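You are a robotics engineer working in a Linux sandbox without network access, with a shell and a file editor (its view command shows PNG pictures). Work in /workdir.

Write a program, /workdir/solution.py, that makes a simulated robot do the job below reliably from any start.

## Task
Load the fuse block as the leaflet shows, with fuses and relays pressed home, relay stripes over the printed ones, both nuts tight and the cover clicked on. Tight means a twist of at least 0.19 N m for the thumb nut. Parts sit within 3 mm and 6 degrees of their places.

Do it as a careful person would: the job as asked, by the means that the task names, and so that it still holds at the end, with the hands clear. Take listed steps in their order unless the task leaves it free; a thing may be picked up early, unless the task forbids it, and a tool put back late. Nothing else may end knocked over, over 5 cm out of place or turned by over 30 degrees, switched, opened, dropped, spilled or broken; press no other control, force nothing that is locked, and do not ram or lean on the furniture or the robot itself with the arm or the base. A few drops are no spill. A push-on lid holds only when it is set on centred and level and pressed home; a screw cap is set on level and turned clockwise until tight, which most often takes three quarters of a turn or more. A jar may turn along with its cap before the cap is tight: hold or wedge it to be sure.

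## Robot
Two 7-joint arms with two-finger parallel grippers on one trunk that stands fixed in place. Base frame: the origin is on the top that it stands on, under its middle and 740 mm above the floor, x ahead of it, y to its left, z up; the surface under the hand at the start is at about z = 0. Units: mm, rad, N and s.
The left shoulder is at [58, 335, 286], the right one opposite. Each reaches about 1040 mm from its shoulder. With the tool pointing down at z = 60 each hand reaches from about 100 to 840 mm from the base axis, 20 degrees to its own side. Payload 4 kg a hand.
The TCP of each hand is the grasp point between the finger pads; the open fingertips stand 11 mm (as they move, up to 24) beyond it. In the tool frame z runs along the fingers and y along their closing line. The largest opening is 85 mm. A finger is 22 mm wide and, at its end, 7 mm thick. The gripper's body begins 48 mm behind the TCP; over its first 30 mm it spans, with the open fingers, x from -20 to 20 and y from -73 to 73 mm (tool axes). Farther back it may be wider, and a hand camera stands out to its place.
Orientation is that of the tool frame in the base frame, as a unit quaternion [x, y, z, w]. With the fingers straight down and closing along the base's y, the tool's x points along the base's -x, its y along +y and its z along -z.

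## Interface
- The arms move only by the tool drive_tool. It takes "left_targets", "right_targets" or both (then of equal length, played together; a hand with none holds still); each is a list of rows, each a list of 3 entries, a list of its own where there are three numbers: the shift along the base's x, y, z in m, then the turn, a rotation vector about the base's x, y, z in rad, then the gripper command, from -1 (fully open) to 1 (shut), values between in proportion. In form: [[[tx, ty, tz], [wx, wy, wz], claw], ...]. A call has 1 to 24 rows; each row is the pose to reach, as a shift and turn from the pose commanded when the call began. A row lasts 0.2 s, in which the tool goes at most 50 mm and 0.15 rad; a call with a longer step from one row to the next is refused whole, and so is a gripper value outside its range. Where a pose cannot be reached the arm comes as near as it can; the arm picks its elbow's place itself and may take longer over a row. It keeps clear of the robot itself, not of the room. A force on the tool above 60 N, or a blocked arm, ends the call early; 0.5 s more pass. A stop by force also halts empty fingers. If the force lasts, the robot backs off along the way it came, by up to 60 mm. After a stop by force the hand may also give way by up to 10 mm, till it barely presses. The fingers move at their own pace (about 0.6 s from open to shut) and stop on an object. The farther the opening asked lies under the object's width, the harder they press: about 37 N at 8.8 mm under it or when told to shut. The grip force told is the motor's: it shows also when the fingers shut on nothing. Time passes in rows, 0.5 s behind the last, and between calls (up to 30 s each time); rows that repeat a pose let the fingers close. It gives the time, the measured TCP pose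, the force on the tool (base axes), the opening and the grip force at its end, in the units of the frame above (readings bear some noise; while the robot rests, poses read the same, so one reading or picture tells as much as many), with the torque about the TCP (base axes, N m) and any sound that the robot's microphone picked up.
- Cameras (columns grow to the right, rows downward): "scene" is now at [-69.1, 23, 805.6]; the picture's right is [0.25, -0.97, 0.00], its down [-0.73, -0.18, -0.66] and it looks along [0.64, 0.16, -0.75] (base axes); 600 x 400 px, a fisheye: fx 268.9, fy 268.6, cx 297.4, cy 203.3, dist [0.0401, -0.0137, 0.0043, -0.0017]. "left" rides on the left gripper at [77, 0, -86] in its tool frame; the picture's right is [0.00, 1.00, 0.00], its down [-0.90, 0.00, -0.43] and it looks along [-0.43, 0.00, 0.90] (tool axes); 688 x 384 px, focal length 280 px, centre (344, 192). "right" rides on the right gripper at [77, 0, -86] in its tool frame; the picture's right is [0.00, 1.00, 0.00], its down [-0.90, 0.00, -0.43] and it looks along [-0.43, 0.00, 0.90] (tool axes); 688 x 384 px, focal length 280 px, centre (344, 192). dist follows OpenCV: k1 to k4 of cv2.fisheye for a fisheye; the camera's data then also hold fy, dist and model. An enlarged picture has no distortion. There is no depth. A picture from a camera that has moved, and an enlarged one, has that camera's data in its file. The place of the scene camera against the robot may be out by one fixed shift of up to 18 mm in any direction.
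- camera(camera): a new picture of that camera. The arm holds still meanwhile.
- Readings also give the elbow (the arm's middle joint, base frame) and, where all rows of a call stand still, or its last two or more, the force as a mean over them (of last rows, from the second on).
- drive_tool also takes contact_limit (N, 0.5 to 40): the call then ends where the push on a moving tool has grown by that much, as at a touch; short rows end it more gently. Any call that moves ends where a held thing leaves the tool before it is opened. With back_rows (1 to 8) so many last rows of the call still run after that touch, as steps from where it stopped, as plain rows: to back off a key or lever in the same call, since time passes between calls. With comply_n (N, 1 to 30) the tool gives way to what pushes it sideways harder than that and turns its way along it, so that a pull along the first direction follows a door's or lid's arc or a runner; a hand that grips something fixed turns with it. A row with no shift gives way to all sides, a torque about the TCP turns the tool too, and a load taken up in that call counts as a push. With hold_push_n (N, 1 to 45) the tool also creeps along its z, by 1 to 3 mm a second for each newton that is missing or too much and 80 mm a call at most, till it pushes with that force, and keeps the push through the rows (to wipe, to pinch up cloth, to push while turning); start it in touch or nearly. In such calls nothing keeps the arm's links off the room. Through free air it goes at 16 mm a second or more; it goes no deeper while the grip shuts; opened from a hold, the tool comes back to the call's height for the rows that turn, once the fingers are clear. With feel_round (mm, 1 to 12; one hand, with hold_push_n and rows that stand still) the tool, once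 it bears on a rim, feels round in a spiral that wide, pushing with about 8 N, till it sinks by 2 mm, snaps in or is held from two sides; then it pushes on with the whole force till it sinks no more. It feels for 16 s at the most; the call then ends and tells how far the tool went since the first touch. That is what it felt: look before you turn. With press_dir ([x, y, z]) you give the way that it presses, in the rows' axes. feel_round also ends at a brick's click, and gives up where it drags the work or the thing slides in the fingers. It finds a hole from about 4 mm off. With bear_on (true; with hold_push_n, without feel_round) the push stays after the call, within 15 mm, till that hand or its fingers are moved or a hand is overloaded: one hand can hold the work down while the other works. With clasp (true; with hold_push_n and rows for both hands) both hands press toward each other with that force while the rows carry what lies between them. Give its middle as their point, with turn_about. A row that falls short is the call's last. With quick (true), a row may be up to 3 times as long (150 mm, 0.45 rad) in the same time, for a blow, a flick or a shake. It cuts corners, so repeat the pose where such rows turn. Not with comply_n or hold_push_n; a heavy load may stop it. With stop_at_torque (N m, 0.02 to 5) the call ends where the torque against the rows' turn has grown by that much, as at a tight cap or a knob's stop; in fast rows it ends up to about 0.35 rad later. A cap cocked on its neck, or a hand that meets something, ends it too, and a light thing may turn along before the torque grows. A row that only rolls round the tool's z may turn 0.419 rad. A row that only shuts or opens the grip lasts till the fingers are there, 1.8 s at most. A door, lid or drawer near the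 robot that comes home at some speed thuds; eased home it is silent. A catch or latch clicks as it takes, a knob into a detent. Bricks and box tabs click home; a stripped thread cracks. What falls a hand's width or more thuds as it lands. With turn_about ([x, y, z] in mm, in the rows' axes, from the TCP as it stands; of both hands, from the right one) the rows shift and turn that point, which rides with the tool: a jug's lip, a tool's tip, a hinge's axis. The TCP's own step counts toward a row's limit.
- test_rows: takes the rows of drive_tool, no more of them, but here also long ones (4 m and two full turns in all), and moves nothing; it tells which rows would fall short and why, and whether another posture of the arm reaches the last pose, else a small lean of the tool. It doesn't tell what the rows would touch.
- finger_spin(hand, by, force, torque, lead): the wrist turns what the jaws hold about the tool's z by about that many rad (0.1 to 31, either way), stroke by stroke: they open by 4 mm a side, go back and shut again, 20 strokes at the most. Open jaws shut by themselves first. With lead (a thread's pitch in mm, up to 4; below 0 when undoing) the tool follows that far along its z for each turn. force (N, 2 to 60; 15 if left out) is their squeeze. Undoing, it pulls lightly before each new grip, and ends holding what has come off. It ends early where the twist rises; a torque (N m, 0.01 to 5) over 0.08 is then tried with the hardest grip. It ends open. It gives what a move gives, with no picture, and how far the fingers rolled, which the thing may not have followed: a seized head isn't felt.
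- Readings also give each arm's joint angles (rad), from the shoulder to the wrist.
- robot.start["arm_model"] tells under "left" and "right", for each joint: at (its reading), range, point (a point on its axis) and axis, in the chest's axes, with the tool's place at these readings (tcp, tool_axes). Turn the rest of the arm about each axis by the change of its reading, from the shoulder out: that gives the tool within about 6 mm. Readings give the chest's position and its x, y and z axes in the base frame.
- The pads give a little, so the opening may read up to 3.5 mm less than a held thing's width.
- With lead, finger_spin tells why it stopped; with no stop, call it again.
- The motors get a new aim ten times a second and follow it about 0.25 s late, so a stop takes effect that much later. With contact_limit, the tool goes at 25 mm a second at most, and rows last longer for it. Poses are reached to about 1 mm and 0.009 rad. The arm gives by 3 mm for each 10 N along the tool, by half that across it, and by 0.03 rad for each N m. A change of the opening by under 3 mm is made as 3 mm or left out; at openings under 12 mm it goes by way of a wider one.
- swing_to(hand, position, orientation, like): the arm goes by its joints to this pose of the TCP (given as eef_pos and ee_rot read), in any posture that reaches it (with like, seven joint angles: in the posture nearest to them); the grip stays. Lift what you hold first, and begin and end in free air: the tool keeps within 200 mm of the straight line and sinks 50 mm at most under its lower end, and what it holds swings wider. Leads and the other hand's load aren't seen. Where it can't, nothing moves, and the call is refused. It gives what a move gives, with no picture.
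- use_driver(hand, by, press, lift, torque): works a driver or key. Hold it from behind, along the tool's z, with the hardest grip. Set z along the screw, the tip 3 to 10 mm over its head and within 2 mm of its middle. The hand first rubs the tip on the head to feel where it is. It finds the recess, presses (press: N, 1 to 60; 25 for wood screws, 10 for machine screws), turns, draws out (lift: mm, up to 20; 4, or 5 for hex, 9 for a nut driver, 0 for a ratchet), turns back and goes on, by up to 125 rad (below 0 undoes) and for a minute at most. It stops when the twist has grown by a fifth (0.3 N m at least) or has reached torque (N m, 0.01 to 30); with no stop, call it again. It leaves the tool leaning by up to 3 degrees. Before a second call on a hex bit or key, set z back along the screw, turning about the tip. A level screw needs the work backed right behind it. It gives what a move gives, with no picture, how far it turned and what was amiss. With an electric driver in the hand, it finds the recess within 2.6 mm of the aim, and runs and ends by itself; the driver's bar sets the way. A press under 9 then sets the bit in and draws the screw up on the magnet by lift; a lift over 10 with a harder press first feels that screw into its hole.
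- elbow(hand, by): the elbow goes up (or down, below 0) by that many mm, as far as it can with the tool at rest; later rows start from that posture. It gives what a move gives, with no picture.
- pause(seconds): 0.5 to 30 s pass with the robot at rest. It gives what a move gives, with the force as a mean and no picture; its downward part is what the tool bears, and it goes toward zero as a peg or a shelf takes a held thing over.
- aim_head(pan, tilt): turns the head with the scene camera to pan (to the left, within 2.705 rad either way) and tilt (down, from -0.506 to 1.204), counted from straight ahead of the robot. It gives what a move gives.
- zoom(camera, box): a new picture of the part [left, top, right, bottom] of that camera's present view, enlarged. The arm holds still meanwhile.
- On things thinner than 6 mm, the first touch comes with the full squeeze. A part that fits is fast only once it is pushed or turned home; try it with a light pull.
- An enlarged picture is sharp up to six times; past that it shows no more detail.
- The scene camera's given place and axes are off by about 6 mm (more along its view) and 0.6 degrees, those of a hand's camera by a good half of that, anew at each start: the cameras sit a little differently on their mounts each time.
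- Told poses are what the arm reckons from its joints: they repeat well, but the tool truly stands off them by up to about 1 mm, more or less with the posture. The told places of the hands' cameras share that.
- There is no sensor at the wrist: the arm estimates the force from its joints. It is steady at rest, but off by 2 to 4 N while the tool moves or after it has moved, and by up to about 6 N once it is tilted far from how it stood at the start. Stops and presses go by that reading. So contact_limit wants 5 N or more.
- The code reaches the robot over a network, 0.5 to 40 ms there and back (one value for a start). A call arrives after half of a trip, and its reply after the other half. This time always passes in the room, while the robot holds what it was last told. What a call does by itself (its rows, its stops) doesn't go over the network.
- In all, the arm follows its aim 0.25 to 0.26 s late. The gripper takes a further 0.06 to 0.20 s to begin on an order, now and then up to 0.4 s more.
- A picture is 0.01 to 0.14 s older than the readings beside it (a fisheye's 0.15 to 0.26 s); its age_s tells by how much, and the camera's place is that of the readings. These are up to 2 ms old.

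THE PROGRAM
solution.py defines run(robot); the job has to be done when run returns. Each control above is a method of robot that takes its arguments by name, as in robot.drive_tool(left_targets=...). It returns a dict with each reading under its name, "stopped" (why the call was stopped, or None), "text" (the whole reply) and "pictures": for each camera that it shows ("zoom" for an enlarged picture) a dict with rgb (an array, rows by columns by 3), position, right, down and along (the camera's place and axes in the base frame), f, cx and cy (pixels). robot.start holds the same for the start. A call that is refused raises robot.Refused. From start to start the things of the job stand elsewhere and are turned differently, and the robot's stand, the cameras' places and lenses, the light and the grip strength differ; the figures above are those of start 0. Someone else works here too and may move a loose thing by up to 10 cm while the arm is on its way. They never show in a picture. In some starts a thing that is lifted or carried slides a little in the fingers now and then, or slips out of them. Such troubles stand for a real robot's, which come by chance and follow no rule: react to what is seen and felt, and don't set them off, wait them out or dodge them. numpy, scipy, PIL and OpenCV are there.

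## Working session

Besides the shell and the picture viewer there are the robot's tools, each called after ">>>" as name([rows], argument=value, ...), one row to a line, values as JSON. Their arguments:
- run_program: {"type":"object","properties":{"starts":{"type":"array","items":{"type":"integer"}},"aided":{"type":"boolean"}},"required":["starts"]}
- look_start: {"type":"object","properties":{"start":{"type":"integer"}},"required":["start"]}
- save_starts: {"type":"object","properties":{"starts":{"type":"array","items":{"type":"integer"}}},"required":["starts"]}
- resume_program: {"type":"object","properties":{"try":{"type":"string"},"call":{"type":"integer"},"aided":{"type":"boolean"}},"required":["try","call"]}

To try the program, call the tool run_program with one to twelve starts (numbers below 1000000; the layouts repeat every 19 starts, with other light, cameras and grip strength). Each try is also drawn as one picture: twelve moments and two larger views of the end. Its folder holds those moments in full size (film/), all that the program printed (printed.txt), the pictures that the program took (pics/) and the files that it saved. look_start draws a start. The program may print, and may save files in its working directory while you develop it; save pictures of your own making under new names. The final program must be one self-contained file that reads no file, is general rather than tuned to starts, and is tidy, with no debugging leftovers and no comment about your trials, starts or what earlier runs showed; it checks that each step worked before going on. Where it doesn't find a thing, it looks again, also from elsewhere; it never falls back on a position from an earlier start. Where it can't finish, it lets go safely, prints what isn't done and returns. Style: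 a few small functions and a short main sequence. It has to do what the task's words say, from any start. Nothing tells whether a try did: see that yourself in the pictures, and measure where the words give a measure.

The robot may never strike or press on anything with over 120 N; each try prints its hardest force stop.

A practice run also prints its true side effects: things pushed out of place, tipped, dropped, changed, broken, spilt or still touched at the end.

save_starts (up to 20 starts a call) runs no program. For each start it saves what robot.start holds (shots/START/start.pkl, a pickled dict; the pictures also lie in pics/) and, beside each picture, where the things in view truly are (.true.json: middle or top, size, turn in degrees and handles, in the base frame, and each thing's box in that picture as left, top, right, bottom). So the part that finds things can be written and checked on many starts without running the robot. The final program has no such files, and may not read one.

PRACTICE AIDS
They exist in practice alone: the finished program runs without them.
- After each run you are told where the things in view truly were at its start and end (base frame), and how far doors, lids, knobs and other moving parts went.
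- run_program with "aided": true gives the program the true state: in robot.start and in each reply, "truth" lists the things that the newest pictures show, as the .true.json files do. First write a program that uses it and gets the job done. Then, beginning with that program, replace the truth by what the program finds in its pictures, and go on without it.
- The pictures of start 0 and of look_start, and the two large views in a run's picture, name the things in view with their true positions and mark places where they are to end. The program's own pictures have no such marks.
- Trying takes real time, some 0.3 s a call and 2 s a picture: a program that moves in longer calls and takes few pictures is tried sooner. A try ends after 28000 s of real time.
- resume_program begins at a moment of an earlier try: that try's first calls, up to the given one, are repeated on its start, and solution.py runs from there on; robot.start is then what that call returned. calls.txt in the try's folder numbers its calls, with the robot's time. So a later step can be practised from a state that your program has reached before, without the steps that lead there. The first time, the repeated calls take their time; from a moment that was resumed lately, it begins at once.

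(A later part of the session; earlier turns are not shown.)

```bash
cd /workdir; ls; ls src dev; wc -l src/*; cat src/10* src/20* src/25*
```

```text
dev
pics
runs
shots
solution.py
src
start0
dev:
base.py
blk.pkl
blk.py
cal.py
collect.py
common.py
cov.pkl
draw.py
e1.py
e2.py
e3.py
e4.py
e5.py
ed.py
fit.py
hooks.py
last.sh
log.py
m.sh
mk.sh
mont.py
t1.py
t10.py
t11.py
t12.py
t13.py
t14.py
t15.py
t2.py
t3.py
t4.py
t5.py
t6.py
t7.py
t8.py
t9.py
x1.py
x2.py
x3.py
x4.py
x5.py
x6.py
x7.py
xb.py
y1.py
y2.py
y3.py
y4.py

src:
10_geometry.py
20_shapes.py
25_job.py
30_camera.py
40_fit.py
42_search.py
50_arm.py
60_bench.py
70_plan.py
80_do.py
90_main.py
  101 src/10_geometry.py
   70 src/20_shapes.py
   48 src/25_job.py
   97 src/30_camera.py
   90 src/40_fit.py
  107 src/42_search.py
  294 src/50_arm.py
  217 src/60_bench.py
  150 src/70_plan.py
  285 src/80_do.py
   64 src/90_main.py
 1523 total
"""Load the fuse block as its leaflet shows.

The head camera finds the parts; the hand cameras, calibrated on the block, measure them by
fitting their outlines. Fuses and relays lie on their sides, so one hand picks each up and
passes it to the other, which plugs it in from above. Lengths are in mm; poses are 4 x 4.
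"""
from collections import namedtuple
from contextlib import suppress
from itertools import islice, product

import cv2
import numpy as np
from scipy.optimize import least_squares
from scipy.spatial import ConvexHull
from scipy.spatial.distance import cdist
from scipy.spatial.transform import Rotation

DEG = np.pi / 180
X, Y, Z = np.eye(3)


class Trouble(Exception):
    """A step did not work out."""


class Refusal(Trouble):
    """The robot would not make a move."""


# ---------------------------------------------------------------- poses

def shift(x=0.0, y=0.0, z=0.0):
    pose = np.eye(4)
    pose[:3, 3] = x, y, z
    return pose


def turn(vector):
    pose = np.eye(4)
    pose[:3, :3] = cv2.Rodrigues(np.asarray(vector, float))[0]
    return pose


def frame(origin, z, x):
    """The pose at origin with this z axis and an x axis as near to x as can be."""
    z = unit(z)
    x = unit(x - z * np.dot(x, z))
    pose = shift(*origin)
    pose[:3, :3] = np.column_stack([x, np.cross(z, x), z])
    return pose


def spin(degrees):
    return turn(Z * degrees * DEG)


def inverse(pose):
    return np.linalg.inv(pose)


def place(pose, points):
    return np.asarray(points, float) @ pose[:3, :3].T + pose[:3, 3]


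def unit(v):
    v = np.asarray(v, float)
    return v / np.maximum(np.linalg.norm(v, axis=-1, keepdims=True), 1e-9)


def length(v):
    return np.linalg.norm(v, axis=-1)


def heading(angle):
    return np.array([np.cos(angle), np.sin(angle), 0.0])


def bearing(vector):
    return np.arctan2(vector[1], vector[0])


def rotation_between(a, b):
    return Rotation.from_matrix(b[:3, :3] @ a[:3, :3].T).as_rotvec()


def gap(a, b):
    """Distance and angle between two poses."""
    return length(b[:3, 3] - a[:3, 3]), length(rotation_between(a, b))


def nudged(pose, move, rotation=(0, 0, 0)):
    """The pose shifted, and turned about its own origin, in base axes."""
    result = turn(rotation) @ pose
    result[:3, 3] = pose[:3, 3] + move
    return result


def blend(a, b, share):
    return nudged(a, share * (b[:3, 3] - a[:3, 3]), share * rotation_between(a, b))


# ---------------------------------------------------------------- shapes

class Solid:
    """A convex piece of one colour."""

    def __init__(self, colour, corners):
        self.colour, self.corners = colour, np.array(corners, float)
        self.planes = np.unique(ConvexHull(self.corners).equations.round(4), axis=0)
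        self.flat = np.ptp(self.corners[:, 2]) < 0.1

    def shows(self, pose, eye):
        """A flat mark is seen only from above."""
        return not self.flat or place(inverse(pose), eye)[2] > self.corners[0, 2] + 20

    def hides(self, eye, points, margin):
        """Which of the points lie behind it, when it is grown by the margin."""
        rate = (points - eye) @ self.planes[:, :3].T
        share = (margin - self.planes[:, 3] - self.planes[:, :3] @ eye) / np.where(rate == 0, 1e-9, rate)
        enters, leaves = np.where(rate < 0, share, 0).max(1), np.where(rate >= 0, share, 1).min(1)
        return enters < np.minimum(leaves, 1)


def stack(colour, levels, x=0.0, y=0.0):
    """A solid through rectangles, each given as length, width and z."""
    return Solid(colour, [(x + i * a / 2, y + j * b / 2, z)
                          for a, b, z in levels for i, j in product((-1, 1), repeat=2)])


def box(colour, a, b, low, high, x=0.0, y=0.0):
    return stack(colour, [(a, b, low), (a, b, high)], x, y)


def mark(colour, a, b, z, x=0.0, y=0.0):
    return box(colour, a, b, z, z + 0.01, x, y)


def disc(colour, diameter, low, high, x=0.0, y=0.0):
    return Solid(colour, [heading(angle * DEG) * diameter / 2 + (x, y, z)
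                          for angle in range(0, 360, 15) for z in (low, high)])


BALL = Solid(None, unit([corner for corner in product((-1, 0, 1), repeat=3) if any(corner)]))
BLADES = [(7, 1.6, 0, 8), (1.6, 7, 8.4, 0), (1.6, 7, -8.4, 0), (1.6, 7, 0, -7.5)]
SLOTS = [(-92 + 20 * i, -31) for i in range(9)]
SOCKETS = [(-90, 30), (-48, 30), (-6, 30)]
STUDS = [(42, 30), (92, 30)]

BLOCK = ([box("grey", 224, 112, 0, 20), box(None, 181.7, 36, 20, 27, -12, -31),
          mark("dark", 9.6, 16.5, 20, 98, -31)]
         + [mark("dark", 9.7, 29.8, 27, *at) for at in SLOTS]
         + [mark(colour, a, b, 20, x + dx, y + dy) for x, y in SOCKETS
            for colour, (a, b, dx, dy) in [("light", (34.2, 34.2, 0, 0)), ("dark", (31.3, 31.3, 0, 0)),
                                           ("light", (28.9, 3.35, 0, 12.8))]
            + [("dark", blade) for blade in BLADES]]
         + [disc("brass", 18, 20, 28, *at) for at in STUDS])


def fuse_solids(colour):
    return ([stack(colour, [(7.6, 27.4, 0), (8.8, 28.6, 1.5), (9.2, 30, 19.5), (9.2, 30, 22)])]
            + [box("metal", 0.8, 8, -12.3, 0, 0, y) for y in (-8, 8)])


RELAY_SOLIDS = ([box("black", 27.7, 27.7, 0.2, 25.9), mark("white", 25, 4, 26, 0, 10.5)]
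                + [box("brass", a - 0.5, b - 0.5, -12, 0, x, y) for a, b, x, y in BLADES])
LINK_SOLIDS = [box("purple", 18, 18, 2, 15), box("metal", 68, 18, 0, 2)]
NUT_SOLIDS = [disc("brass", 26, 0, 14), disc("dark", 6.3, 14, 14.01)]
PULLER_SOLIDS = [box("white", 12, 18, 13, 38), box("white", 8.8, 15.6, 0, 13)]
COVER_SOLIDS = [box("clear", 187, 41, 0, 30)] + [mark("dark", 120, 1.6, 30.4, 0, y) for y in (-14, 14)]


# ---------------------------------------------------------------- the job

class Kind:
    """A sort of part.

    rests are its axes that may point up while it lies loose, turns the angles at which it fits
    its seat, and tips the level on it down to which the fingers reach when they seat it. If it
    misses its way in, it comes to rest rim mm above its seat. press is the force that clicks it in.
    """

    def __init__(self, solids, rests, turns, tips, rim, press=0):
        self.solids, self.rests, self.turns = solids, rests, turns
        self.tips, self.rim, self.press = tips, rim, press
        self.corners = np.vstack([solid.corners for solid in solids])
        self.middle = solids[0].corners.mean(0)
        self.size = np.ptp(self.corners, axis=0).max()

    def screens(self, pose):
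        """Its solids that hide what lies behind them, each with the pose."""
        return [(solid, pose) for solid in self.solids if not solid.flat and solid.colour != "clear"]


class Step:
    """A part with its seat on the block. A nut goes on down its thread from there."""

    def __init__(self, name, kind, seat, thread=0):
        self.name, self.kind, self.seat, self.home = name, kind, seat, shift(z=-thread) @ seat


FUSE_ORDER = ["yellow", "red", "green", "blue", "yellow", "orange", "green", "red", "blue"]
FUSE = {colour: Kind(fuse_solids(colour), (X, Y, Z, -Z), (0, 180), 11, 12, 26) for colour in FUSE_ORDER}
RELAY = Kind(RELAY_SOLIDS, (X, Y, Z, -X, -Y, -Z), (0,), 14, 11, 26)
LINK = Kind(LINK_SOLIDS, (Z, Y, -Z), (0, 180), 4, 17)
NUT = Kind(NUT_SOLIDS, (Z, X), (0, 90, 180, 270), 4, 9)
PULLER = Kind(PULLER_SOLIDS, (Z, X, Y, -Z), (0, 180), 24, 13)
COVER = Kind(COVER_SOLIDS, (Z,), (0, 180), 12, 7, 30)

STAGES = [
    [Step(f"{colour} fuse {i + 1}", FUSE[colour], shift(*SLOTS[i], 22.5))
     for i, colour in enumerate(FUSE_ORDER)],
    [Step(f"relay {i + 1}", RELAY, shift(*at, 21)) for i, at in enumerate(SOCKETS)],
    [Step("main link", LINK, shift(*np.mean(STUDS, 0), 28))],
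    [Step(f"nut {i + 1}", NUT, shift(*at, 36), 6) for i, at in enumerate(STUDS)],
    [Step("fuse puller", PULLER, shift(98, -31, 7))],
    [Step("cover", COVER, shift(-12, -31, 20))],
]
```

```bash
cd /workdir; cat src/30* src/40* src/42*
```

```text
# ---------------------------------------------------------------- pictures

TABLE = np.array([103, 125, 104], np.float32)
HUES = {"red": (3, 9, 0.3), "orange": (25, 7, 0.56), "brass": (42, 10, 0.42), "yellow": (51, 7, 0.4),
        "green": (130, 20, 0.33), "blue": (217, 18, 0.25), "purple": (273, 20, 0.22),
        "table": (122, 38, 0.075), "metal": (42, 22, 0.1)}          # hue, its spread, least saturation


def ramp(value, zero, one):
    return np.clip((value - zero) / (one - zero), 0, 1)


def likeness(colour, rgb):
    """How well balanced pixels match a named colour, from 0 to 1."""
    hue, saturation, value = np.moveaxis(cv2.cvtColor(rgb, cv2.COLOR_RGB2HSV), -1, 0)
    if colour in HUES:
        middle, spread, least = HUES[colour]
        match = np.exp(-(((hue - middle + 180) % 360 - 180) / spread) ** 4)
        match *= ramp(saturation, 0.7 * least, 1.3 * least)
        if colour in ("table", "metal"):
            match *= ramp(saturation, 0.42, 0.32)
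        return np.maximum(match, likeness("white", rgb)) if colour == "metal" else match
    if colour in ("light", "dark"):
        return np.log(value + 10) * (1.5 if colour == "light" else -1.5)
    if colour in ("clear", "bare"):
        green = 2 - (rgb[..., 0] + rgb[..., 2]) / (rgb[..., 1] + 1)
        veiled = ramp(green, 0.32, 0.26) * ramp(value, 70, 100)
        return likeness("table", rgb) * (veiled if colour == "clear" else 1 - veiled) * ramp(value, 40, 60)
    plain = ramp(saturation, 0.28, 0.18) * (1 - likeness("table", rgb))
    if colour == "black":
        return np.maximum(plain * ramp(value, 135, 75), ramp(value, 90, 65) * ramp(saturation, 0.45, 0.3))
    return plain * (ramp(value, 110, 190) if colour == "white" else ramp(value, 30, 60))


def white_balance(rgb):
    """Gains that bring the green bench top, the commonest colour, to a set tint."""
    pixels = cv2.blur(rgb, (3, 3)).reshape(-1, 3)[::5] + 1.0
    tints, tint = np.log(pixels[:, ::2] / pixels[:, 1:2]), np.array([-0.18, -0.19])
    for reach in (0.16, 0.1, 0.06, 0.06):
        near = length(tints - tint) < reach
        tint = np.median(tints[near], 0)
    return TABLE / np.median(pixels[near], 0)


class View:
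    """One pinhole picture with its camera's pose."""

    def __init__(self, picture, gains=np.ones(3), correction=np.eye(4)):
        self.told = frame(picture["position"], picture["along"], np.array(picture["right"]))
        self.pose = self.told @ correction
        self.f, self.centre = picture["f"], np.array([picture["cx"], picture["cy"]]) - 0.5
        self.rgb = cv2.GaussianBlur((picture["rgb"] * gains).astype(np.float32), (0, 0), 0.8)
        self.size = np.array(self.rgb.shape[1::-1])

    @property
    def eye(self):
        return self.pose[:3, 3]

    def local(self, points):
        return (np.asarray(points, float) - self.eye) @ self.pose[:3, :3]

    def project(self, points):
        q = self.local(points)
        return q[..., :2] / np.maximum(q[..., 2:], 1.0) * self.f + self.centre

    def inside(self, pixels, margin=0):
        return ((pixels >= margin) & (pixels <= self.size - 1 - margin)).all(-1)


class Grid:
    """A map of the table: rows run along y, columns along x."""

    def __init__(self, low, high, cell):
        self.low, self.cell = np.array(low[:2], float), cell
        self.shape = tuple(np.round((np.array(high[:2]) - self.low) / cell).astype(int)[::-1])

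    def points(self, z):
        rows, columns = np.indices(self.shape)
        return np.dstack([self.low[0] + columns * self.cell, self.low[1] + rows * self.cell,
                          np.full(self.shape, float(z))])

    def point(self, pixel, z=0.0):
        return np.append(self.low + np.asarray(pixel) * self.cell, z)

    def pixels(self, points):
        return (np.asarray(points)[..., :2] - self.low) / self.cell

    def read(self, image, points):
        cells = np.clip(np.round(self.pixels(points)).astype(int), 0, np.array(self.shape[::-1]) - 1)
        return image[cells[..., 1], cells[..., 0]]


def sample(image, pixels):
    return cv2.remap(image, pixels.astype(np.float32), None, cv2.INTER_LINEAR,
                     borderMode=cv2.BORDER_REPLICATE)


# ---------------------------------------------------------------- fitting outlines

def outline(solid, pose, view):
    """The corners of a solid that make its silhouette, in order."""
    corners = place(pose, solid.corners)
    return corners[cv2.convexHull(view.project(corners).astype(np.float32), returnPoints=False)[:, 0]]


def edge_points(solids, pose, view, screens, step):
    """Visible points on the silhouettes: where they are, their outward normals, their solids."""
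    points, ahead, owners = [], [], []
    for index, solid in enumerate(solids):
        if not solid.shows(pose, view.eye):
            continue
        ring = outline(solid, pose, view)
        sides = np.roll(ring, -1, 0) - ring
        counts = np.where(length(sides) > 0.6, np.ceil(length(sides) / step), 0).astype(int)
        which = np.repeat(np.arange(len(ring)), counts)
        share = (np.arange(len(which)) - (np.cumsum(counts) - counts)[which] + 1) / (counts[which] + 1)
        points.append(ring[which] + share[:, None] * sides[which])
        ahead.append(points[-1] + 0.1 * unit(sides[which]))
        owners.append(np.full(len(which), index))
    points, ahead, owners = (np.concatenate(each) for each in (points, ahead, owners))
    seen = view.inside(view.project(points), 6)
    blockers = [(s, pose, -0.2) for s in solids if not s.flat and s.colour != "clear"]
    for solid, where, margin in blockers + [(s, where, 0.8) for s, where in screens]:
        back = inverse(where)
        seen &= ~solid.hides(place(back, view.eye), place(back, points), margin)
    along = unit(view.project(ahead) - view.project(points))
    return points[seen], (along[:, ::-1] * (1, -1))[seen], owners[seen]


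def edge_offsets(view, pixels, normals, colours, reach):
    """How far out along each normal the best edge lies, and whether there is one."""
    steps = np.arange(-round(reach) - 2, round(reach) + 2.1, 0.5)
    profiles = sample(view.rgb, pixels[:, None] + normals[:, None] * steps[:, None])
    contrast = length(profiles[:, 2:] - profiles[:, :-2]) / (length(profiles[:, 1:-1]) + 60)
    score = contrast[:, 3:-3] * np.exp(-0.5 * (steps[4:-4] / reach) ** 2)
    for colour in set(colours) - {None}:
        rows = colours == colour
        match = likeness(colour, profiles[rows])
        score[rows] *= np.clip(0.2 + 2 * (match[:, :-8] - match[:, 8:]), 0.02, 1)
    rows, best = np.arange(len(pixels)), score.argmax(1) + 3
    before, peak, after = (contrast[rows, best + k] for k in (-2, 0, 2))
    fine = np.clip(0.5 * (before - after) / np.minimum(before - 2 * peak + after, -1e-6), -1, 1)
    return steps[best + 1] + fine, score.max(1) > 0.008


def fit(solids, guess, views, spread, axes=None, screens=(), step=2.0):
    """Moves the solids till their outlines lie on the pictures' edges.

    spread is how far off the guess may be: three lengths along and three angles (degrees) round
    the axes. Screens are solids, with poses, that hide it. Gives the pose and the share of the
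    outline that was found. A seventh unknown is the halo, in pixels, round the first solid.
    """
    axes = shift(*guess[:3, 3]) if axes is None else axes
    spread, change, pose = np.append(np.array(spread) * (1, 1, 1, DEG, DEG, DEG), 1.0), np.zeros(7), guess
    colours = np.array([solid.colour for solid in solids], object)
    for share in (2, 1.5, 1, 0.6, 0.3, 0, 0):
        rows, misses, count = [np.zeros((0, 7))], [np.zeros(0)], 1
        for view in views:
            points, normals, owners = edge_points(solids, pose, view, screens, step)
            if not len(points):
                continue
            q = view.local(points)
            reach = 2.5 + share * spread[:3].max() * view.f / q[:, 2].mean()
            offsets, found = edge_offsets(view, view.project(points), normals, colours[owners], reach)
            slope = np.column_stack([normals, -(normals * q[:, :2]).sum(1) / q[:, 2]]) * view.f / q[:, 2:]
            slope = slope @ view.pose[:3, :3].T @ axes[:3, :3]
            lever = place(inverse(axes), points)
            rows.append(np.column_stack([slope, np.cross(lever, slope), owners == 0])[found] / (0.2 * reach))
            misses.append((offsets - change[6] * (owners == 0))[found] / (0.2 * reach))
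            count += len(points)
        rows, misses = np.concatenate(rows), np.concatenate(misses)
        change += robust_step(rows, misses, change, spread)
        pose = axes @ shift(*change[:3]) @ turn(change[3:6]) @ inverse(axes) @ guess
    fit.halo = change[6]  #dev
    return pose, (np.abs(misses) < 2.5).sum() / count


def robust_step(rows, misses, change, spread):
    """Least squares that gives little weight to stray edges and keeps near the guess."""
    step = np.zeros_like(change)
    for tolerance in (4, 2, 1, 1, 1):
        weights = 0.2 / (1 + ((misses - rows @ step) / tolerance) ** 2) ** 2
        step = np.linalg.solve(rows.T * weights @ rows + np.diag(spread ** -2.0),
                               rows.T * weights @ misses - change / spread ** 2)
    return step


def calibrate(sightings):
    """The camera's error on its mount, from views of the block and its pose as fitted in each."""
    corners = place(shift(z=20), BLOCK[0].corners * (0.7, 0.7, 0))
    seen = [(view.told, view.local(place(pose, corners))) for view, pose in sightings]
    first = sightings[0][1]

    def unpack(values):
        return shift(*values[:3]) @ turn(values[3:6] / 200), shift(*values[6:8]) @ turn(Z * values[8])

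    def misses(values):
        error, block = unpack(values)
        apart = [place(told @ error, points) - place(block, corners) for told, points in seen]
        return np.append(apart, values[:6] / 10)

    start = np.append(np.zeros(6), [*first[:2, 3], bearing(first[:, 0])])
    return unpack(least_squares(misses, start, loss="soft_l1").x)


# ---------------------------------------------------------------- searching top views

Match = namedtuple("Match", "score share pose")


class TopView:
    """Pictures from one eye, laid out on a map of a level."""

    def __init__(self, views, grid, z):
        self.grid, self.z, self.eye = grid, z, views[0].eye
        self.rgb, self.seen = np.zeros(grid.shape + (3,), np.float32), np.zeros(grid.shape, bool)
        for view in views:
            pixels = view.project(grid.points(z))
            new = view.inside(pixels) & ~self.seen
            self.rgb[new], self.seen = sample(view.rgb, pixels)[new], self.seen | new
        bare = np.dstack([likeness("bare", self.rgb) + 1e-3] * 3)
        self.rgb *= TABLE * self.blur(bare + 0.004, 70) / self.blur(bare * self.rgb + 0.004 * TABLE, 70)
        self.layers = {}

    def blur(self, image, width):
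        return cv2.blur(image.astype(np.float32), (int(width / self.grid.cell) | 1,) * 2)

    def hide(self, cells):
        self.seen, self.layers = self.seen & ~cells, {}

    def layer(self, colour):
        """How much each cell looks like the colour, from -0.5 to 0.5."""
        if colour not in self.layers:
            match = likeness(colour, self.rgb)
            if colour in ("light", "dark"):
                match = np.clip(match - self.blur(match, 9), -0.5, 0.5) + 0.5
            self.layers[colour] = ((match - 0.5) * self.seen).astype(np.float32)
        return self.layers[colour]

    def shadow(self, solid, pose):
        """The polygon of cells that a solid covers."""
        rays = place(pose, solid.corners) - self.eye
        cells = self.grid.pixels(self.eye + rays * (self.z - self.eye[2]) / rays[:, 2:])
        return cv2.convexHull(cells.astype(np.float32))[:, 0]

    def stencils(self, solids, pose):
        """Masks of the cells that each colour would cover, and the cell of their corner."""
        solids = [s for s in solids if s.colour and s.shows(pose, self.eye)]
        solids.sort(key=lambda s: (s.flat, -length(place(pose, s.corners.mean(0)) - self.eye)))
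        shadows = [self.shadow(solid, pose) for solid in solids]
        low, high = np.floor(np.vstack(shadows).min(0)) - 4, np.ceil(np.vstack(shadows).max(0)) + 5
        labels = np.zeros((high - low).astype(int)[::-1], np.uint8)
        colours = ["table"] + sorted({solid.colour for solid in solids})
        for solid, shadow in zip(solids, shadows):
            paint(labels, shadow - low, colours.index(solid.colour))
        masks = {colour: (labels == i).astype(np.float32) for i, colour in enumerate(colours)}
        masks["table"] *= 0.3 * cv2.dilate(1 - masks["table"], np.ones((7, 7)))
        return masks, low

    def search(self, solids, poses, reach):
        """Slides each pose to where the colours match best. Gives the matches, best first."""
        found, cells = [], int(reach / self.grid.cell)
        for pose in poses:
            masks, low = self.stencils(solids, pose)
            size = np.array(masks["table"].shape[::-1]) + 2 * cells
            scores = sum(cv2.matchTemplate(window(self.layer(colour), low - cells, size), mask, cv2.TM_CCORR)
                         for colour, mask in masks.items())
            _, best, _, where = cv2.minMaxLoc(scores)
            share = 2 * best / sum(mask.sum() for mask in masks.values())
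            found.append(Match(best * self.grid.cell ** 2, share,
                               shift(*(np.array(where) - cells) * self.grid.cell) @ pose))
        return sorted(found, key=lambda match: -match.score)


def paint(image, polygon, value):
    cv2.fillConvexPoly(image, np.round(polygon * 16).astype(np.int32), value, shift=4)


def window(image, corner, size):
    move = np.array([[1, 0, -corner[0]], [0, 1, -corner[1]]], float)
    return cv2.warpAffine(image, move, tuple(size.tolist()), flags=cv2.INTER_NEAREST)


def square(point, half, cell=1.0):
    return Grid(point - half, point + half, cell)


def resting(solids, up, point, degrees):
    """The pose with this axis up, lying on the point's level, the body's middle over the point."""
    pose = spin(degrees) @ inverse(frame(np.zeros(3), up, np.roll(up, 1)))
    lowest = min(place(pose, solid.corners)[:, 2].min() for solid in solids)
    return shift(*point - place(pose, solids[0].corners.mean(0)) * (1, 1, 0) - lowest * Z) @ pose
```

```bash
cd /workdir; cat src/50* src/60*
```

```text
# ---------------------------------------------------------------- arms

CAMERA = frame((77, 0, -86), (-0.43, 0, 0.903), Y)    # in the tool frame
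PICTURE, FOCAL = np.array([688.0, 384.0]), 280.0
WRIST = 310.0                                         # from the wrist joint to the TCP
CRUISE = 105.0                                        # a height above all that stands on the table


def fingertip(opening):
    """How far the fingertips stand beyond the TCP."""
    return np.sqrt(57.15 ** 2 - (opening / 2 - 4.9) ** 2) - 32.6


def finger_solids(opening):
    """The two fingers, in the tool frame."""
    half, tip = opening / 2, fingertip(opening)
    levels = [(11, 7, 0), (11, 15, 12), (13, 22, 40), (19, 40, 70)]
    return [Solid(None, [(i * x, side * (half + y), tip - back) for x, outer, back in part
                         for i in (-1, 1) for y in (1.5, outer)])
            for side in (-1, 1) for part in (levels[:3], levels[2:])]


def hand_balls(opening):
    """Balls (x, y, z, radius) that fill the hand, in the tool frame."""
    half, tip = opening / 2, fingertip(opening)
    links = [(0, side * y, z, r) for side in (1, -1) for y, z, r in (
        (half + 3, tip - 8, 5), (half + 8, tip - 42, 14), (half * 0.7 + 26, tip - 56, 14),
        (half * 0.3 + 46, -62, 15))]
    body = [(0, 0, z, r) for z, r in ((-72, 30), (-105, 42), (-150, 44), (-200, 46), (-255, 48))]
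    fittings = [(83, 0, -98, 23), (-43, 0, -108, 26), (60, 25, -162, 27), (60, -25, -162, 27)]
    return np.array(links + body + fittings, float)


def balls(points, radius):
    return np.column_stack([points, np.full(len(points), float(radius))])


def moved(pose, spheres):
    return np.column_stack([place(pose, spheres[:, :3]), spheres[:, 3]])


def separation(some, others):
    return (cdist(some[:, :3], others[:, :3]) - some[:, 3:] - others[:, 3]).min()


def lowest(spheres):
    return (spheres[:, 2] - spheres[:, 3]).min()


MAST_FOOT = np.array([(0, 0, 20, 52), (0, 0, 65, 42), (50, 0, 103, 31), (10, 0, 100, 34), (-40, 0, 100, 34)])
MAST = np.vstack([MAST_FOOT, balls(np.linspace((0, 0, 120), (-90, 0, 720), 20), 25), (-80, 0, 790, 100)])


class Kinematics:
    """Forward and inverse kinematics of one arm, from the robot's own arm model."""

    def __init__(self, start, name):
        model = start["arm_model"][name]
        chest = frame(start["chest position"], start["chest axes"][2], np.array(start["chest axes"][0]))
        self.zero, self.range = np.array(model["at"]), np.array(model["range"])
        self.points = place(chest, model["point"])
        self.axes = unit(np.array(model["axis"]) @ chest[:3, :3].T)
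        self.tool = chest @ frame(model["tcp"], model["tool_axes"][2], np.array(model["tool_axes"][0]))
        self.foot = self.points[0] * (1, 1, 0)
        self.shoulder = self.foot + Z * self.points[1, 2]

    def forward(self, joints):
        """The tool's pose, and each joint's point and axis."""
        chain, points, axes = np.eye(4), [], []
        for point, axis, angle in zip(self.points, self.axes, joints - self.zero):
            points.append(chain[:3, :3] @ point + chain[:3, 3])
            axes.append(chain[:3, :3] @ axis)
            link = turn(axis * angle)
            link[:3, 3] = point - link[:3, :3] @ point
            chain = chain @ link
        return chain @ self.tool, np.array(points), np.array(axes)

    def solve(self, pose):
        """Joint angles for a tool pose with the elbow up, or None."""
        out = pose[:3, 3] - WRIST * pose[:3, 2] - self.shoulder
        if not 250 < length(out) < 722:
            return None
        joints, free = np.array([self.axes[0, 2] * bearing(out), 0.5, 0, 1.7, 0, 1, 0]), [0, 1, 3, 4, 5, 6]
        for _ in range(30):
            tool, points, axes = self.forward(joints)
            error = np.append((pose[:3, 3] - tool[:3, 3]) / 300, rotation_between(tool, pose))
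            if np.abs(error).max() < 5e-4:
                return self.within_range(joints)
            jacobian = np.vstack([np.cross(axes, tool[:3, 3] - points).T / 300, axes.T])[:, free]
            step = jacobian.T @ np.linalg.solve(jacobian @ jacobian.T + 1e-3 * np.eye(6), error)
            joints[free] += step * min(1, 0.6 / np.abs(step).max())
        return None

    def within_range(self, joints):
        if joints[5] < 0:
            joints = joints * (1, 1, 1, 1, 1, -1, 1) + (0, 0, 0, 0, np.pi, 0, np.pi)
        joints = (joints + np.pi) % (2 * np.pi) - np.pi
        fits = (joints > self.range[:, 0] + 0.04).all() and (joints < self.range[:, 1] - 0.04).all()
        return joints if fits and joints[3] > 0 and joints[5] > 0.15 else None

    def body(self, joints, hand):
        """Balls that fill the column, the limbs and the hand."""
        tool, points, _ = self.forward(joints)
        column = balls(np.linspace(self.foot, self.shoulder, 9), 48)
        limbs = balls(np.vstack(np.linspace(points[[1, 3]], points[[3, 5]], 8)), 55)
        return column, limbs, moved(tool, hand)


class Hand:
    """Drives one hand along lines and takes its pictures."""

    def __init__(self, robot, name, readings):
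        self.robot, self.name, self.readings = robot, name, readings
        self.aim, self.width, self.correction = self.pose, 85.0, np.eye(4)
        self.gains = white_balance(robot.start["pictures"][name]["rgb"])

    def reading(self, key):
        return np.array(self.readings[f"{self.name}_{key}"], float)

    @property
    def pose(self):
        return shift(*self.reading("eef_pos")) @ turn(Rotation.from_quat(self.reading("ee_rot")).as_rotvec())

    @property
    def opening(self):
        return float(self.reading("opening"))

    def fingers(self):
        return [(solid, self.pose) for solid in finger_solids(self.opening)]

    def call(self, control, **arguments):
        try:
            reply = getattr(self.robot, control)(**arguments)
        except self.robot.Refused as refusal:
            raise Refusal(str(refusal)) from refusal
        self.readings.update(reply)
        note_call(self, control, reply)  #dev
        return reply

    def play(self, poses, **options):
        """Runs through the poses, a row each. Gives the reply of the last call."""
        claw = float(np.clip(1 - self.width / 42.5, -1, 1))
        for first in range(0, len(poses), 24):
            part = poses[first:first + 24]
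            rows = [[((pose - self.aim)[:3, 3] / 1000).round(5).tolist(),
                     rotation_between(self.aim, pose).tolist(), claw] for pose in part]
            reply = self.call("drive_tool", **{self.name + "_targets": rows}, **options)
            distance, angle = gap(part[-1], self.pose)
            if reply["stopped"] or distance > 20 or angle > 0.08:
                self.aim = self.pose
                if reply["stopped"] and not options:
                    raise Trouble(reply["stopped"])
                break
            unloaded = length(self.reading("ft_force")) < 6 and gap(self.aim, part[-1])[0] > 12
            self.aim = blend(part[-1], self.pose, 0.3 if unloaded else 0)
        return reply

    def line(self, target, step=30.0, swing=0.12, rest=0, **options):
        """A straight move, in rows of at most step mm and swing rad."""
        distance, angle = gap(self.aim, target)
        count = int(max(distance / step, angle / swing)) + 1
        poses = [blend(self.aim, target, (i + 1) / count) for i in range(count)]
        return self.play(poses + [target] * rest, **options)

    def swing(self, pose, joints):
        reply = self.call("swing_to", hand=self.name, position=pose[:3, 3].tolist(), like=joints.tolist(),
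                          orientation=Rotation.from_matrix(pose[:3, :3]).as_quat().tolist())
        self.aim = self.pose if reply["stopped"] or gap(pose, self.pose)[0] > 3 else pose
        if reply["stopped"]:
            raise Trouble(reply["stopped"])

    def push(self, force, shifts=((0, 0, 0),) * 2, **options):
        """Pushes along the fingers while it makes the shifts. Tells whether something clicked."""
        reply = self.play([self.aim @ shift(*each) for each in shifts], hold_push_n=force, **options)
        self.aim = self.pose
        return clicked(reply)

    def grip(self, width):
        """Sets the fingers and gives the opening that they come to."""
        self.width = min(width, 85.0)
        self.play([self.aim] * 3)
        return self.opening

    def look(self, point, span):
        """An enlarged picture about the point, some span mm high."""
        q = place(inverse(self.pose @ CAMERA), point)
        half = PICTURE / 2 / np.clip(PICTURE[1] * q[2] / FOCAL / span, 1.0, 6.0)
        middle = np.clip(PICTURE / 2 + FOCAL * q[:2] / q[2], half, PICTURE - half)
        reply = self.call("zoom", camera=self.name, box=np.append(middle - half, middle + half).tolist())
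        return View(reply["pictures"]["zoom"], self.gains, self.correction)


class Arm(Hand):
    """A hand that also finds clear ways over the bench."""

    def __init__(self, robot, name, readings):
        super().__init__(robot, name, readings)
        self.kinematics, self.side = Kinematics(robot.start, name), 1 if name == "left" else -1
        self.other, self.room, self.wall, self.load = None, MAST, np.inf, np.zeros((0, 4))
        self.parking = frame((300, self.side * 560, 320), -Z, heading(-0.5 * self.side))
        self.parked = self.kinematics.solve(self.parking)

    @property
    def joints(self):
        return self.reading("joint angles")

    @property
    def shape(self):
        return np.vstack([hand_balls(self.opening), self.load])

    def clearance(self, joints, shape, rival):
        """The least gap to the room, to its own column and to the other arm in the rival posture."""
        column, limbs, hand = self.kinematics.body(joints, shape)
        others = np.vstack([self.room, *self.other.kinematics.body(rival, hand_balls(self.other.opening))])
        own = np.vstack([limbs, hand])
        return min(separation(own, others), separation(hand, column), self.wall - (own[:, 0] + own[:, 3]).max())

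    def posture(self, pose, shape, rival=None):
        """Joint angles for the pose, or None if it is out of reach or in the way of something."""
        joints = self.kinematics.solve(pose)
        rival = self.other.parked if rival is None else rival
        return joints if joints is not None and self.clearance(joints, shape, rival) > 4 else None

    def reaches(self, pose, shape):
        """Whether it can come down to the pose from above."""
        return all(self.posture(each, shape) is not None for each in (pose, raised(pose, shape)))

    def route(self, goal):
        """Joint angles that lead from here to the goal's, high over the table and clear of all."""
        shape, ends = self.shape, (self.joints, goal)
        least = min(20, *(self.clearance(joints, shape, self.other.joints) - 2 for joints in ends))
        higher = [joints + (0, -0.2, 0, 0, 0, 0.2, 0) for joints in ends]
        aloft = [np.array([joints[0], 0.2, 0, 1.6, 0, 1.3, joints[6]]) for joints in ends]
        for between in ([], higher[:1], higher[1:], higher, aloft[:1], aloft[1:], aloft):
            stops = [self.joints, *between, goal]
            if all(self.clearance(joints, shape, self.other.joints) > least
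                   and lowest(self.kinematics.body(joints, shape)[2]) > CRUISE - 15
                   for joints in joint_path(stops, 0.05)):
                return joint_path(stops, np.array([1, 1, 1.5, 1, 1.5, 1.5, 7]))
        raise Trouble("no clear way")

    def travel(self, pose):
        """Goes to the pose: straight up, on by the joints, and straight down."""
        goal = self.kinematics.solve(raised(pose, self.shape))
        if goal is None:
            raise Trouble("out of reach")
        if lowest(moved(self.pose, self.shape)) < CRUISE - 8:
            self.line(raised(self.aim, self.shape), step=20)
        for joints in self.route(goal):
            try:
                self.swing(self.kinematics.forward(joints)[0], joints)
            except Refusal:
                note("swing refused")  #dev
                for between in joint_path([self.joints, joints], 0.2):
                    self.line(self.kinematics.forward(between)[0])
        self.line(pose)
        if gap(self.pose, pose)[0] > 6:
            raise Trouble("the arm fell short")

    def park(self):
        if gap(self.pose, self.parking)[0] > 10:
            self.travel(self.parking)

    def viewpoint(self, target, distance, slants=(5, 20, 35), side=None):
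        """A pose from which the camera sees the target: near to this posture, or from that side."""
        for slant in slants:
            options = []
            for azimuth in np.arange(0, 360, 30) * DEG:
                back = heading(azimuth) * np.sin(slant * DEG) + Z * np.cos(slant * DEG)
                pose = frame(target + distance * back, -back, np.cross(heading(azimuth), Z)) @ inverse(CAMERA)
                joints = self.posture(pose, self.shape)
                if joints is not None:
                    cost = length(joints - self.joints) if side is None else -np.cos(azimuth - side)
                    options.append((cost, azimuth, pose))
            if options:
                return min(options)[2]
        return None


def clicked(reply):
    return any(word in line for line in reply["text"].splitlines() if "heard" in line for word in ("snap", "click"))


def raised(pose, shape, height=CRUISE):
    """The pose, lifted till all of the hand is at that height at least."""
    return shift(z=max(0.0, height - lowest(moved(pose, shape)))) @ pose


def joint_path(stops, step):
    """Postures along the stops, without the first, at most a step apart."""
    return np.vstack([np.linspace(a, b, int(np.abs((b - a) / step).max()) + 2)[1:]
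                      for a, b in zip(stops, stops[1:])])


# ---------------------------------------------------------------- the bench

BENCH_MAP = Grid((-60, -620), (720, 620), 1.5)
LEAFLET_SLOPE = heading(0) * np.cos(55 * DEG) + Z * np.sin(55 * DEG)
PERCHES = (9, 22)                                     # levels of a part stuck in a rack, or lying on one
Sighting = namedtuple("Sighting", "pose top level")


class Bench:
    """The robot, and what it knows of the bench."""

    def __init__(self, robot):
        readings = dict(robot.start)
        self.robot, self.arms = robot, [Arm(robot, name, readings) for name in ("left", "right")]
        self.arms[0].other, self.arms[1].other = self.arms[::-1]
        self.gains, self.offset = white_balance(robot.start["pictures"]["scene"]["rgb"]), np.zeros(3)
        self.block, self.seated, self.placed, self.blocked = None, [], {}, []
        self.leaflets = self.top = self.space = None
        robot.aim_head(pan=0, tilt=1.1)
        picture = robot.camera(camera="scene")["pictures"]["scene"]
        self.boxes = [fisheye_box(picture, list(product((-20, 300, 660), sides, [0])))
                      for sides in ((-30, 600), (-600, 30))]

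    def loaded(self):
        """The solids of the seated parts, each with its pose."""
        return [each for step in self.seated for each in step.kind.screens(self.block @ step.home)]

    def park(self):
        for arm in self.arms:
            with suppress(Trouble):
                arm.park()
        for arm in self.arms:
            arm.park()

    def survey(self):
        """Maps the table with the head camera. Gives the block as that camera sees it."""
        self.park()
        pictures = [self.robot.zoom(camera="scene", box=each)["pictures"]["zoom"] for each in self.boxes]
        views = [View({**each, "position": each["position"] + self.offset}, self.gains) for each in pictures]
        self.leaflets = np.zeros(BENCH_MAP.shape, bool)
        self.find_furniture(self.top_view(views, BENCH_MAP))
        seen = self.find_block(views)
        self.block = levelled(seen)
        self.top = self.top_view(views, BENCH_MAP, self.loaded())
        bare = (self.top.blur(self.top.layer("bare"), 7) > 0.1).astype(np.uint8)
        self.space = cv2.distanceTransform(bare, cv2.DIST_L2, 3) * BENCH_MAP.cell
        note_survey(self, views)  #dev
        return seen

    def find_block(self, views):
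        if self.block is not None:
            pose, quality = self.search_block(views, self.block, 110, range(-12, 13, 4), self.loaded())
            if quality > 0.45:
                return pose
        pose, quality = self.search_block(views, shift(320), 420, range(0, 360, 5), [])
        if quality < 0.35:
            raise Trouble("the block is not in sight")
        return pose

    def search_block(self, views, guess, reach, angles, screens):
        """The block's pose and the quality of its fit."""
        top = self.top_view(views, square(guess[:3, 3], reach + 140, 2.0), level=20)
        best = top.search(BLOCK, [guess @ spin(angle) for angle in angles], reach)[0].pose
        return fit_block(views, best, screens, np.zeros(3), 8)

    def find_furniture(self, top):
        """Large white areas are leaflets that lean back from their near edge. The table ends at a wall."""
        table = top.blur(top.layer("table"), 15) > 0.1
        wall = np.percentile((table * BENCH_MAP.points(0)[..., 0]).max(1), 90) - 10
        white, width = (top.layer("white") > 0.2).astype(np.uint8), np.ones((41, 41))
        white = cv2.morphologyEx(cv2.morphologyEx(white, cv2.MORPH_CLOSE, width), cv2.MORPH_OPEN, width)
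        self.leaflets = (np.maximum.accumulate(white, 1) > 0) | (BENCH_MAP.points(0)[..., 0] > wall - 40)
        feet = [BENCH_MAP.point((white[row].argmax(), row)) for row in range(0, len(white), 8)
                if white[row].any()]
        sheets = [foot + up * LEAFLET_SLOPE for foot in feet for up in range(0, 310, 12)]
        for arm in self.arms:
            arm.room, arm.wall = np.vstack([MAST, balls(np.reshape(sheets, (-1, 3)), 3)]), wall

    def top_view(self, views, grid, screens=(), level=6):
        """A top view in which the leaflets, the robot and the screens are blanked out."""
        top = TopView(views, grid, level)
        blank = BENCH_MAP.read(self.leaflets, grid.points(0)).astype(np.uint8)
        for solid, pose in screens:
            paint(blank, top.shadow(solid, pose), 1)
        limbs = [part for arm in self.arms for part in arm.kinematics.body(arm.joints, arm.shape)[:2]]
        for *centre, radius in np.vstack([MAST_FOOT, *limbs]):
            if centre[2] < top.eye[2] - 3 * radius:
                paint(blank, top.shadow(BALL, shift(*centre) @ np.diag([radius] * 3 + [1])), 1)
        top.hide(blank > 0)
        return top

    def calibrate(self):
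        """Finds each camera's error on its mount, from the block."""
        seen = self.survey()
        blocks = []
        for arm in self.arms:
            middle, sightings = place(self.block, (0, 0, 20)), []
            for angle, slant in ((-115, 25), (0, 25), (115, 25), (60, 5), (-60, 5), (180, 15)):
                side = bearing(middle - arm.kinematics.foot) + angle * DEG
                spot = arm.viewpoint(middle, 250, (slant, 40), side)
                if spot is not None and len(sightings) < 4:
                    arm.travel(spot)
                    view = arm.look(middle, 190)
                    pose, quality = self.search_block([view], self.block, 45, (-3, 0, 3), arm.fingers())
                    note("calibration view", arm.name, quality)  #dev
                    sightings += [(view, pose)] * int(quality > 0.6)
            if len(sightings) < 3:
                raise Trouble("the hand cameras could not be calibrated")
            arm.correction, block = calibrate(sightings)
            blocks.append(block[:3, 3])
            arm.park()
        self.offset += np.mean(blocks, 0) - seen[:3, 3]
        self.block[:3, 3] = np.mean(blocks, 0)
        note("calibrated", blocks, self.offset)  #dev


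def fisheye_box(picture, points):
    """The part of the head camera's picture that holds these points."""
    q = View(picture).local(points)
    pixels = unit(q[:, :2]) * np.arctan2(length(q[:, :2]), q[:, 2])[:, None] * picture["f"]
    return (np.append(pixels.min(0), pixels.max(0)) + (picture["cx"], picture["cy"]) * 2).tolist()


def levelled(pose):
    return shift(*pose[:2, 3]) @ turn(Z * bearing(pose[:, 0]))


def fit_block(views, guess, screens, about, depth=3):
    axes = shift(*place(guess, about))
    pose, _ = fit(BLOCK, guess, views, (3, 3, depth, 0.5, 0.5, 1.5), axes, screens, step=4)
    return fit(BLOCK, pose, views, (1, 1, depth / 3, 0.3, 0.3, 0.4), axes, screens, step=4)


# ---------------------------------------------------------------- finding loose parts

def lying(kind, point, fineness):
    """The poses in which a part may lie at the point, turned by so many mm at its rim."""
    angles = np.arange(0, 360, 2 * fineness / kind.size / DEG)
    return [resting(kind.solids, up, point, angle) for up in kind.rests for angle in angles]


def spots(kind, top):
    """Where the top view may show a part of this kind, likeliest first."""
    colour = top.layer(kind.solids[0].colour) + 0.5 * top.seen
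    response = top.blur(colour, kind.size / 5 + 6) - top.blur(colour, 3 * kind.size)
    response *= 0.3 + top.blur(top.layer("table") > 0, 60)
    matches = []
    while len(matches) < 10 and response.max() > 0.2:
        cell = cv2.minMaxLoc(response)[3]
        cv2.circle(response, cell, int(0.8 * kind.size / top.grid.cell), 0, -1)
        matches.append(top.search(kind.solids, lying(kind, top.grid.point(cell), 9), 0.35 * kind.size)[0])
    matches.sort(key=lambda match: -match.score)
    note("spots", *["%d/%.2f@%d,%d" % (m.score, m.share, *m.pose[:2, 3]) for m in matches[:6]])  #dev
    return [place(match.pose, kind.middle) * (1, 1, 0) for match in matches[:4] if match.share > 0.1]


def look_at(bench, point, distance, span):
    """Brings the best placed hand camera over the point. Gives the arm and its view."""
    for arm in sorted(bench.arms, key=lambda arm: abs(length(point - arm.kinematics.foot) - 380)):
        spot = arm.viewpoint(point, distance)
        if spot is not None:
            arm.other.park()
            arm.width = 85
            arm.travel(spot)
            return arm, arm.look(point, span)
    return None, None


def recognise(kind, view, top, point):
    """The part's best match on the point's level, and the quality of its fit."""
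    fits = []
    for match in top.search(kind.solids, lying(kind, point, 3.5), 15 + kind.size / 4)[:6]:
        spread = (1.5, 1.5, 3, 2, 2, 200 / kind.size) if point[2] else (1.5, 1.5, 0.3, 0.5, 0.5, 200 / kind.size)
        pose, quality = fit(kind.solids, match.pose, [view], spread)
        fits.append((top.search(kind.solids, [pose], 0)[0], quality))
    return max(fits, key=lambda each: each[0].score * each[1])


def examine(bench, kind, point):
    """Looks closely for a part near the point, on the table or up on something. Gives the sighting, or None."""
    arm, view = look_at(bench, point, 210 + kind.size / 2, 100 + kind.size)
    if arm is None:
        return None
    top = bench.top_view([view], square(point, 70 + kind.size / 2), arm.fingers() + bench.loaded())
    match, quality = recognise(kind, view, top, point)
    level, middle = 0, place(match.pose, kind.middle)
    if top.grid.read(top.blur(top.layer("table") > 0, 1.8 * kind.size), middle) < 0.35:
        for height in PERCHES:
            other, its = recognise(kind, view, top, middle + (view.eye - middle) * height / view.eye[2]
                                   - middle[2] * (1 - height / view.eye[2]) * Z)
            if its * other.share > quality * match.share:
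                match, quality, level = other, its, height
    note_fit("examine", kind, match.pose, view, quality, match.score, match.share, level)  #dev
    return Sighting(match.pose, top, level) if quality > 0.5 and match.share > 0.35 else None


def sightings(bench, kind):
    """The loose parts of a kind: first those that the head sees, then those that a sweep finds."""
    def sweep():
        yield bench.top
        points = [np.array([x, y, 0]) for x in (170, 420) for y in (-460, -230, 0, 230, 460)]
        seen = bench.top.blur(bench.top.seen | bench.leaflets, 200)
        for point in sorted(points, key=lambda point: BENCH_MAP.read(seen, point)):
            arm, view = look_at(bench, point, 330, 450)
            if arm is not None:
                yield bench.top_view([view], square(point, 260, 1.5), arm.fingers() + bench.loaded())

    tried = []
    for top in sweep():
        for point in spots(kind, top):
            if all(length(point - earlier) > 15 for earlier in tried):
                tried.append(point)
                sighting = examine(bench, kind, point)
                if sighting:
                    yield sighting
```

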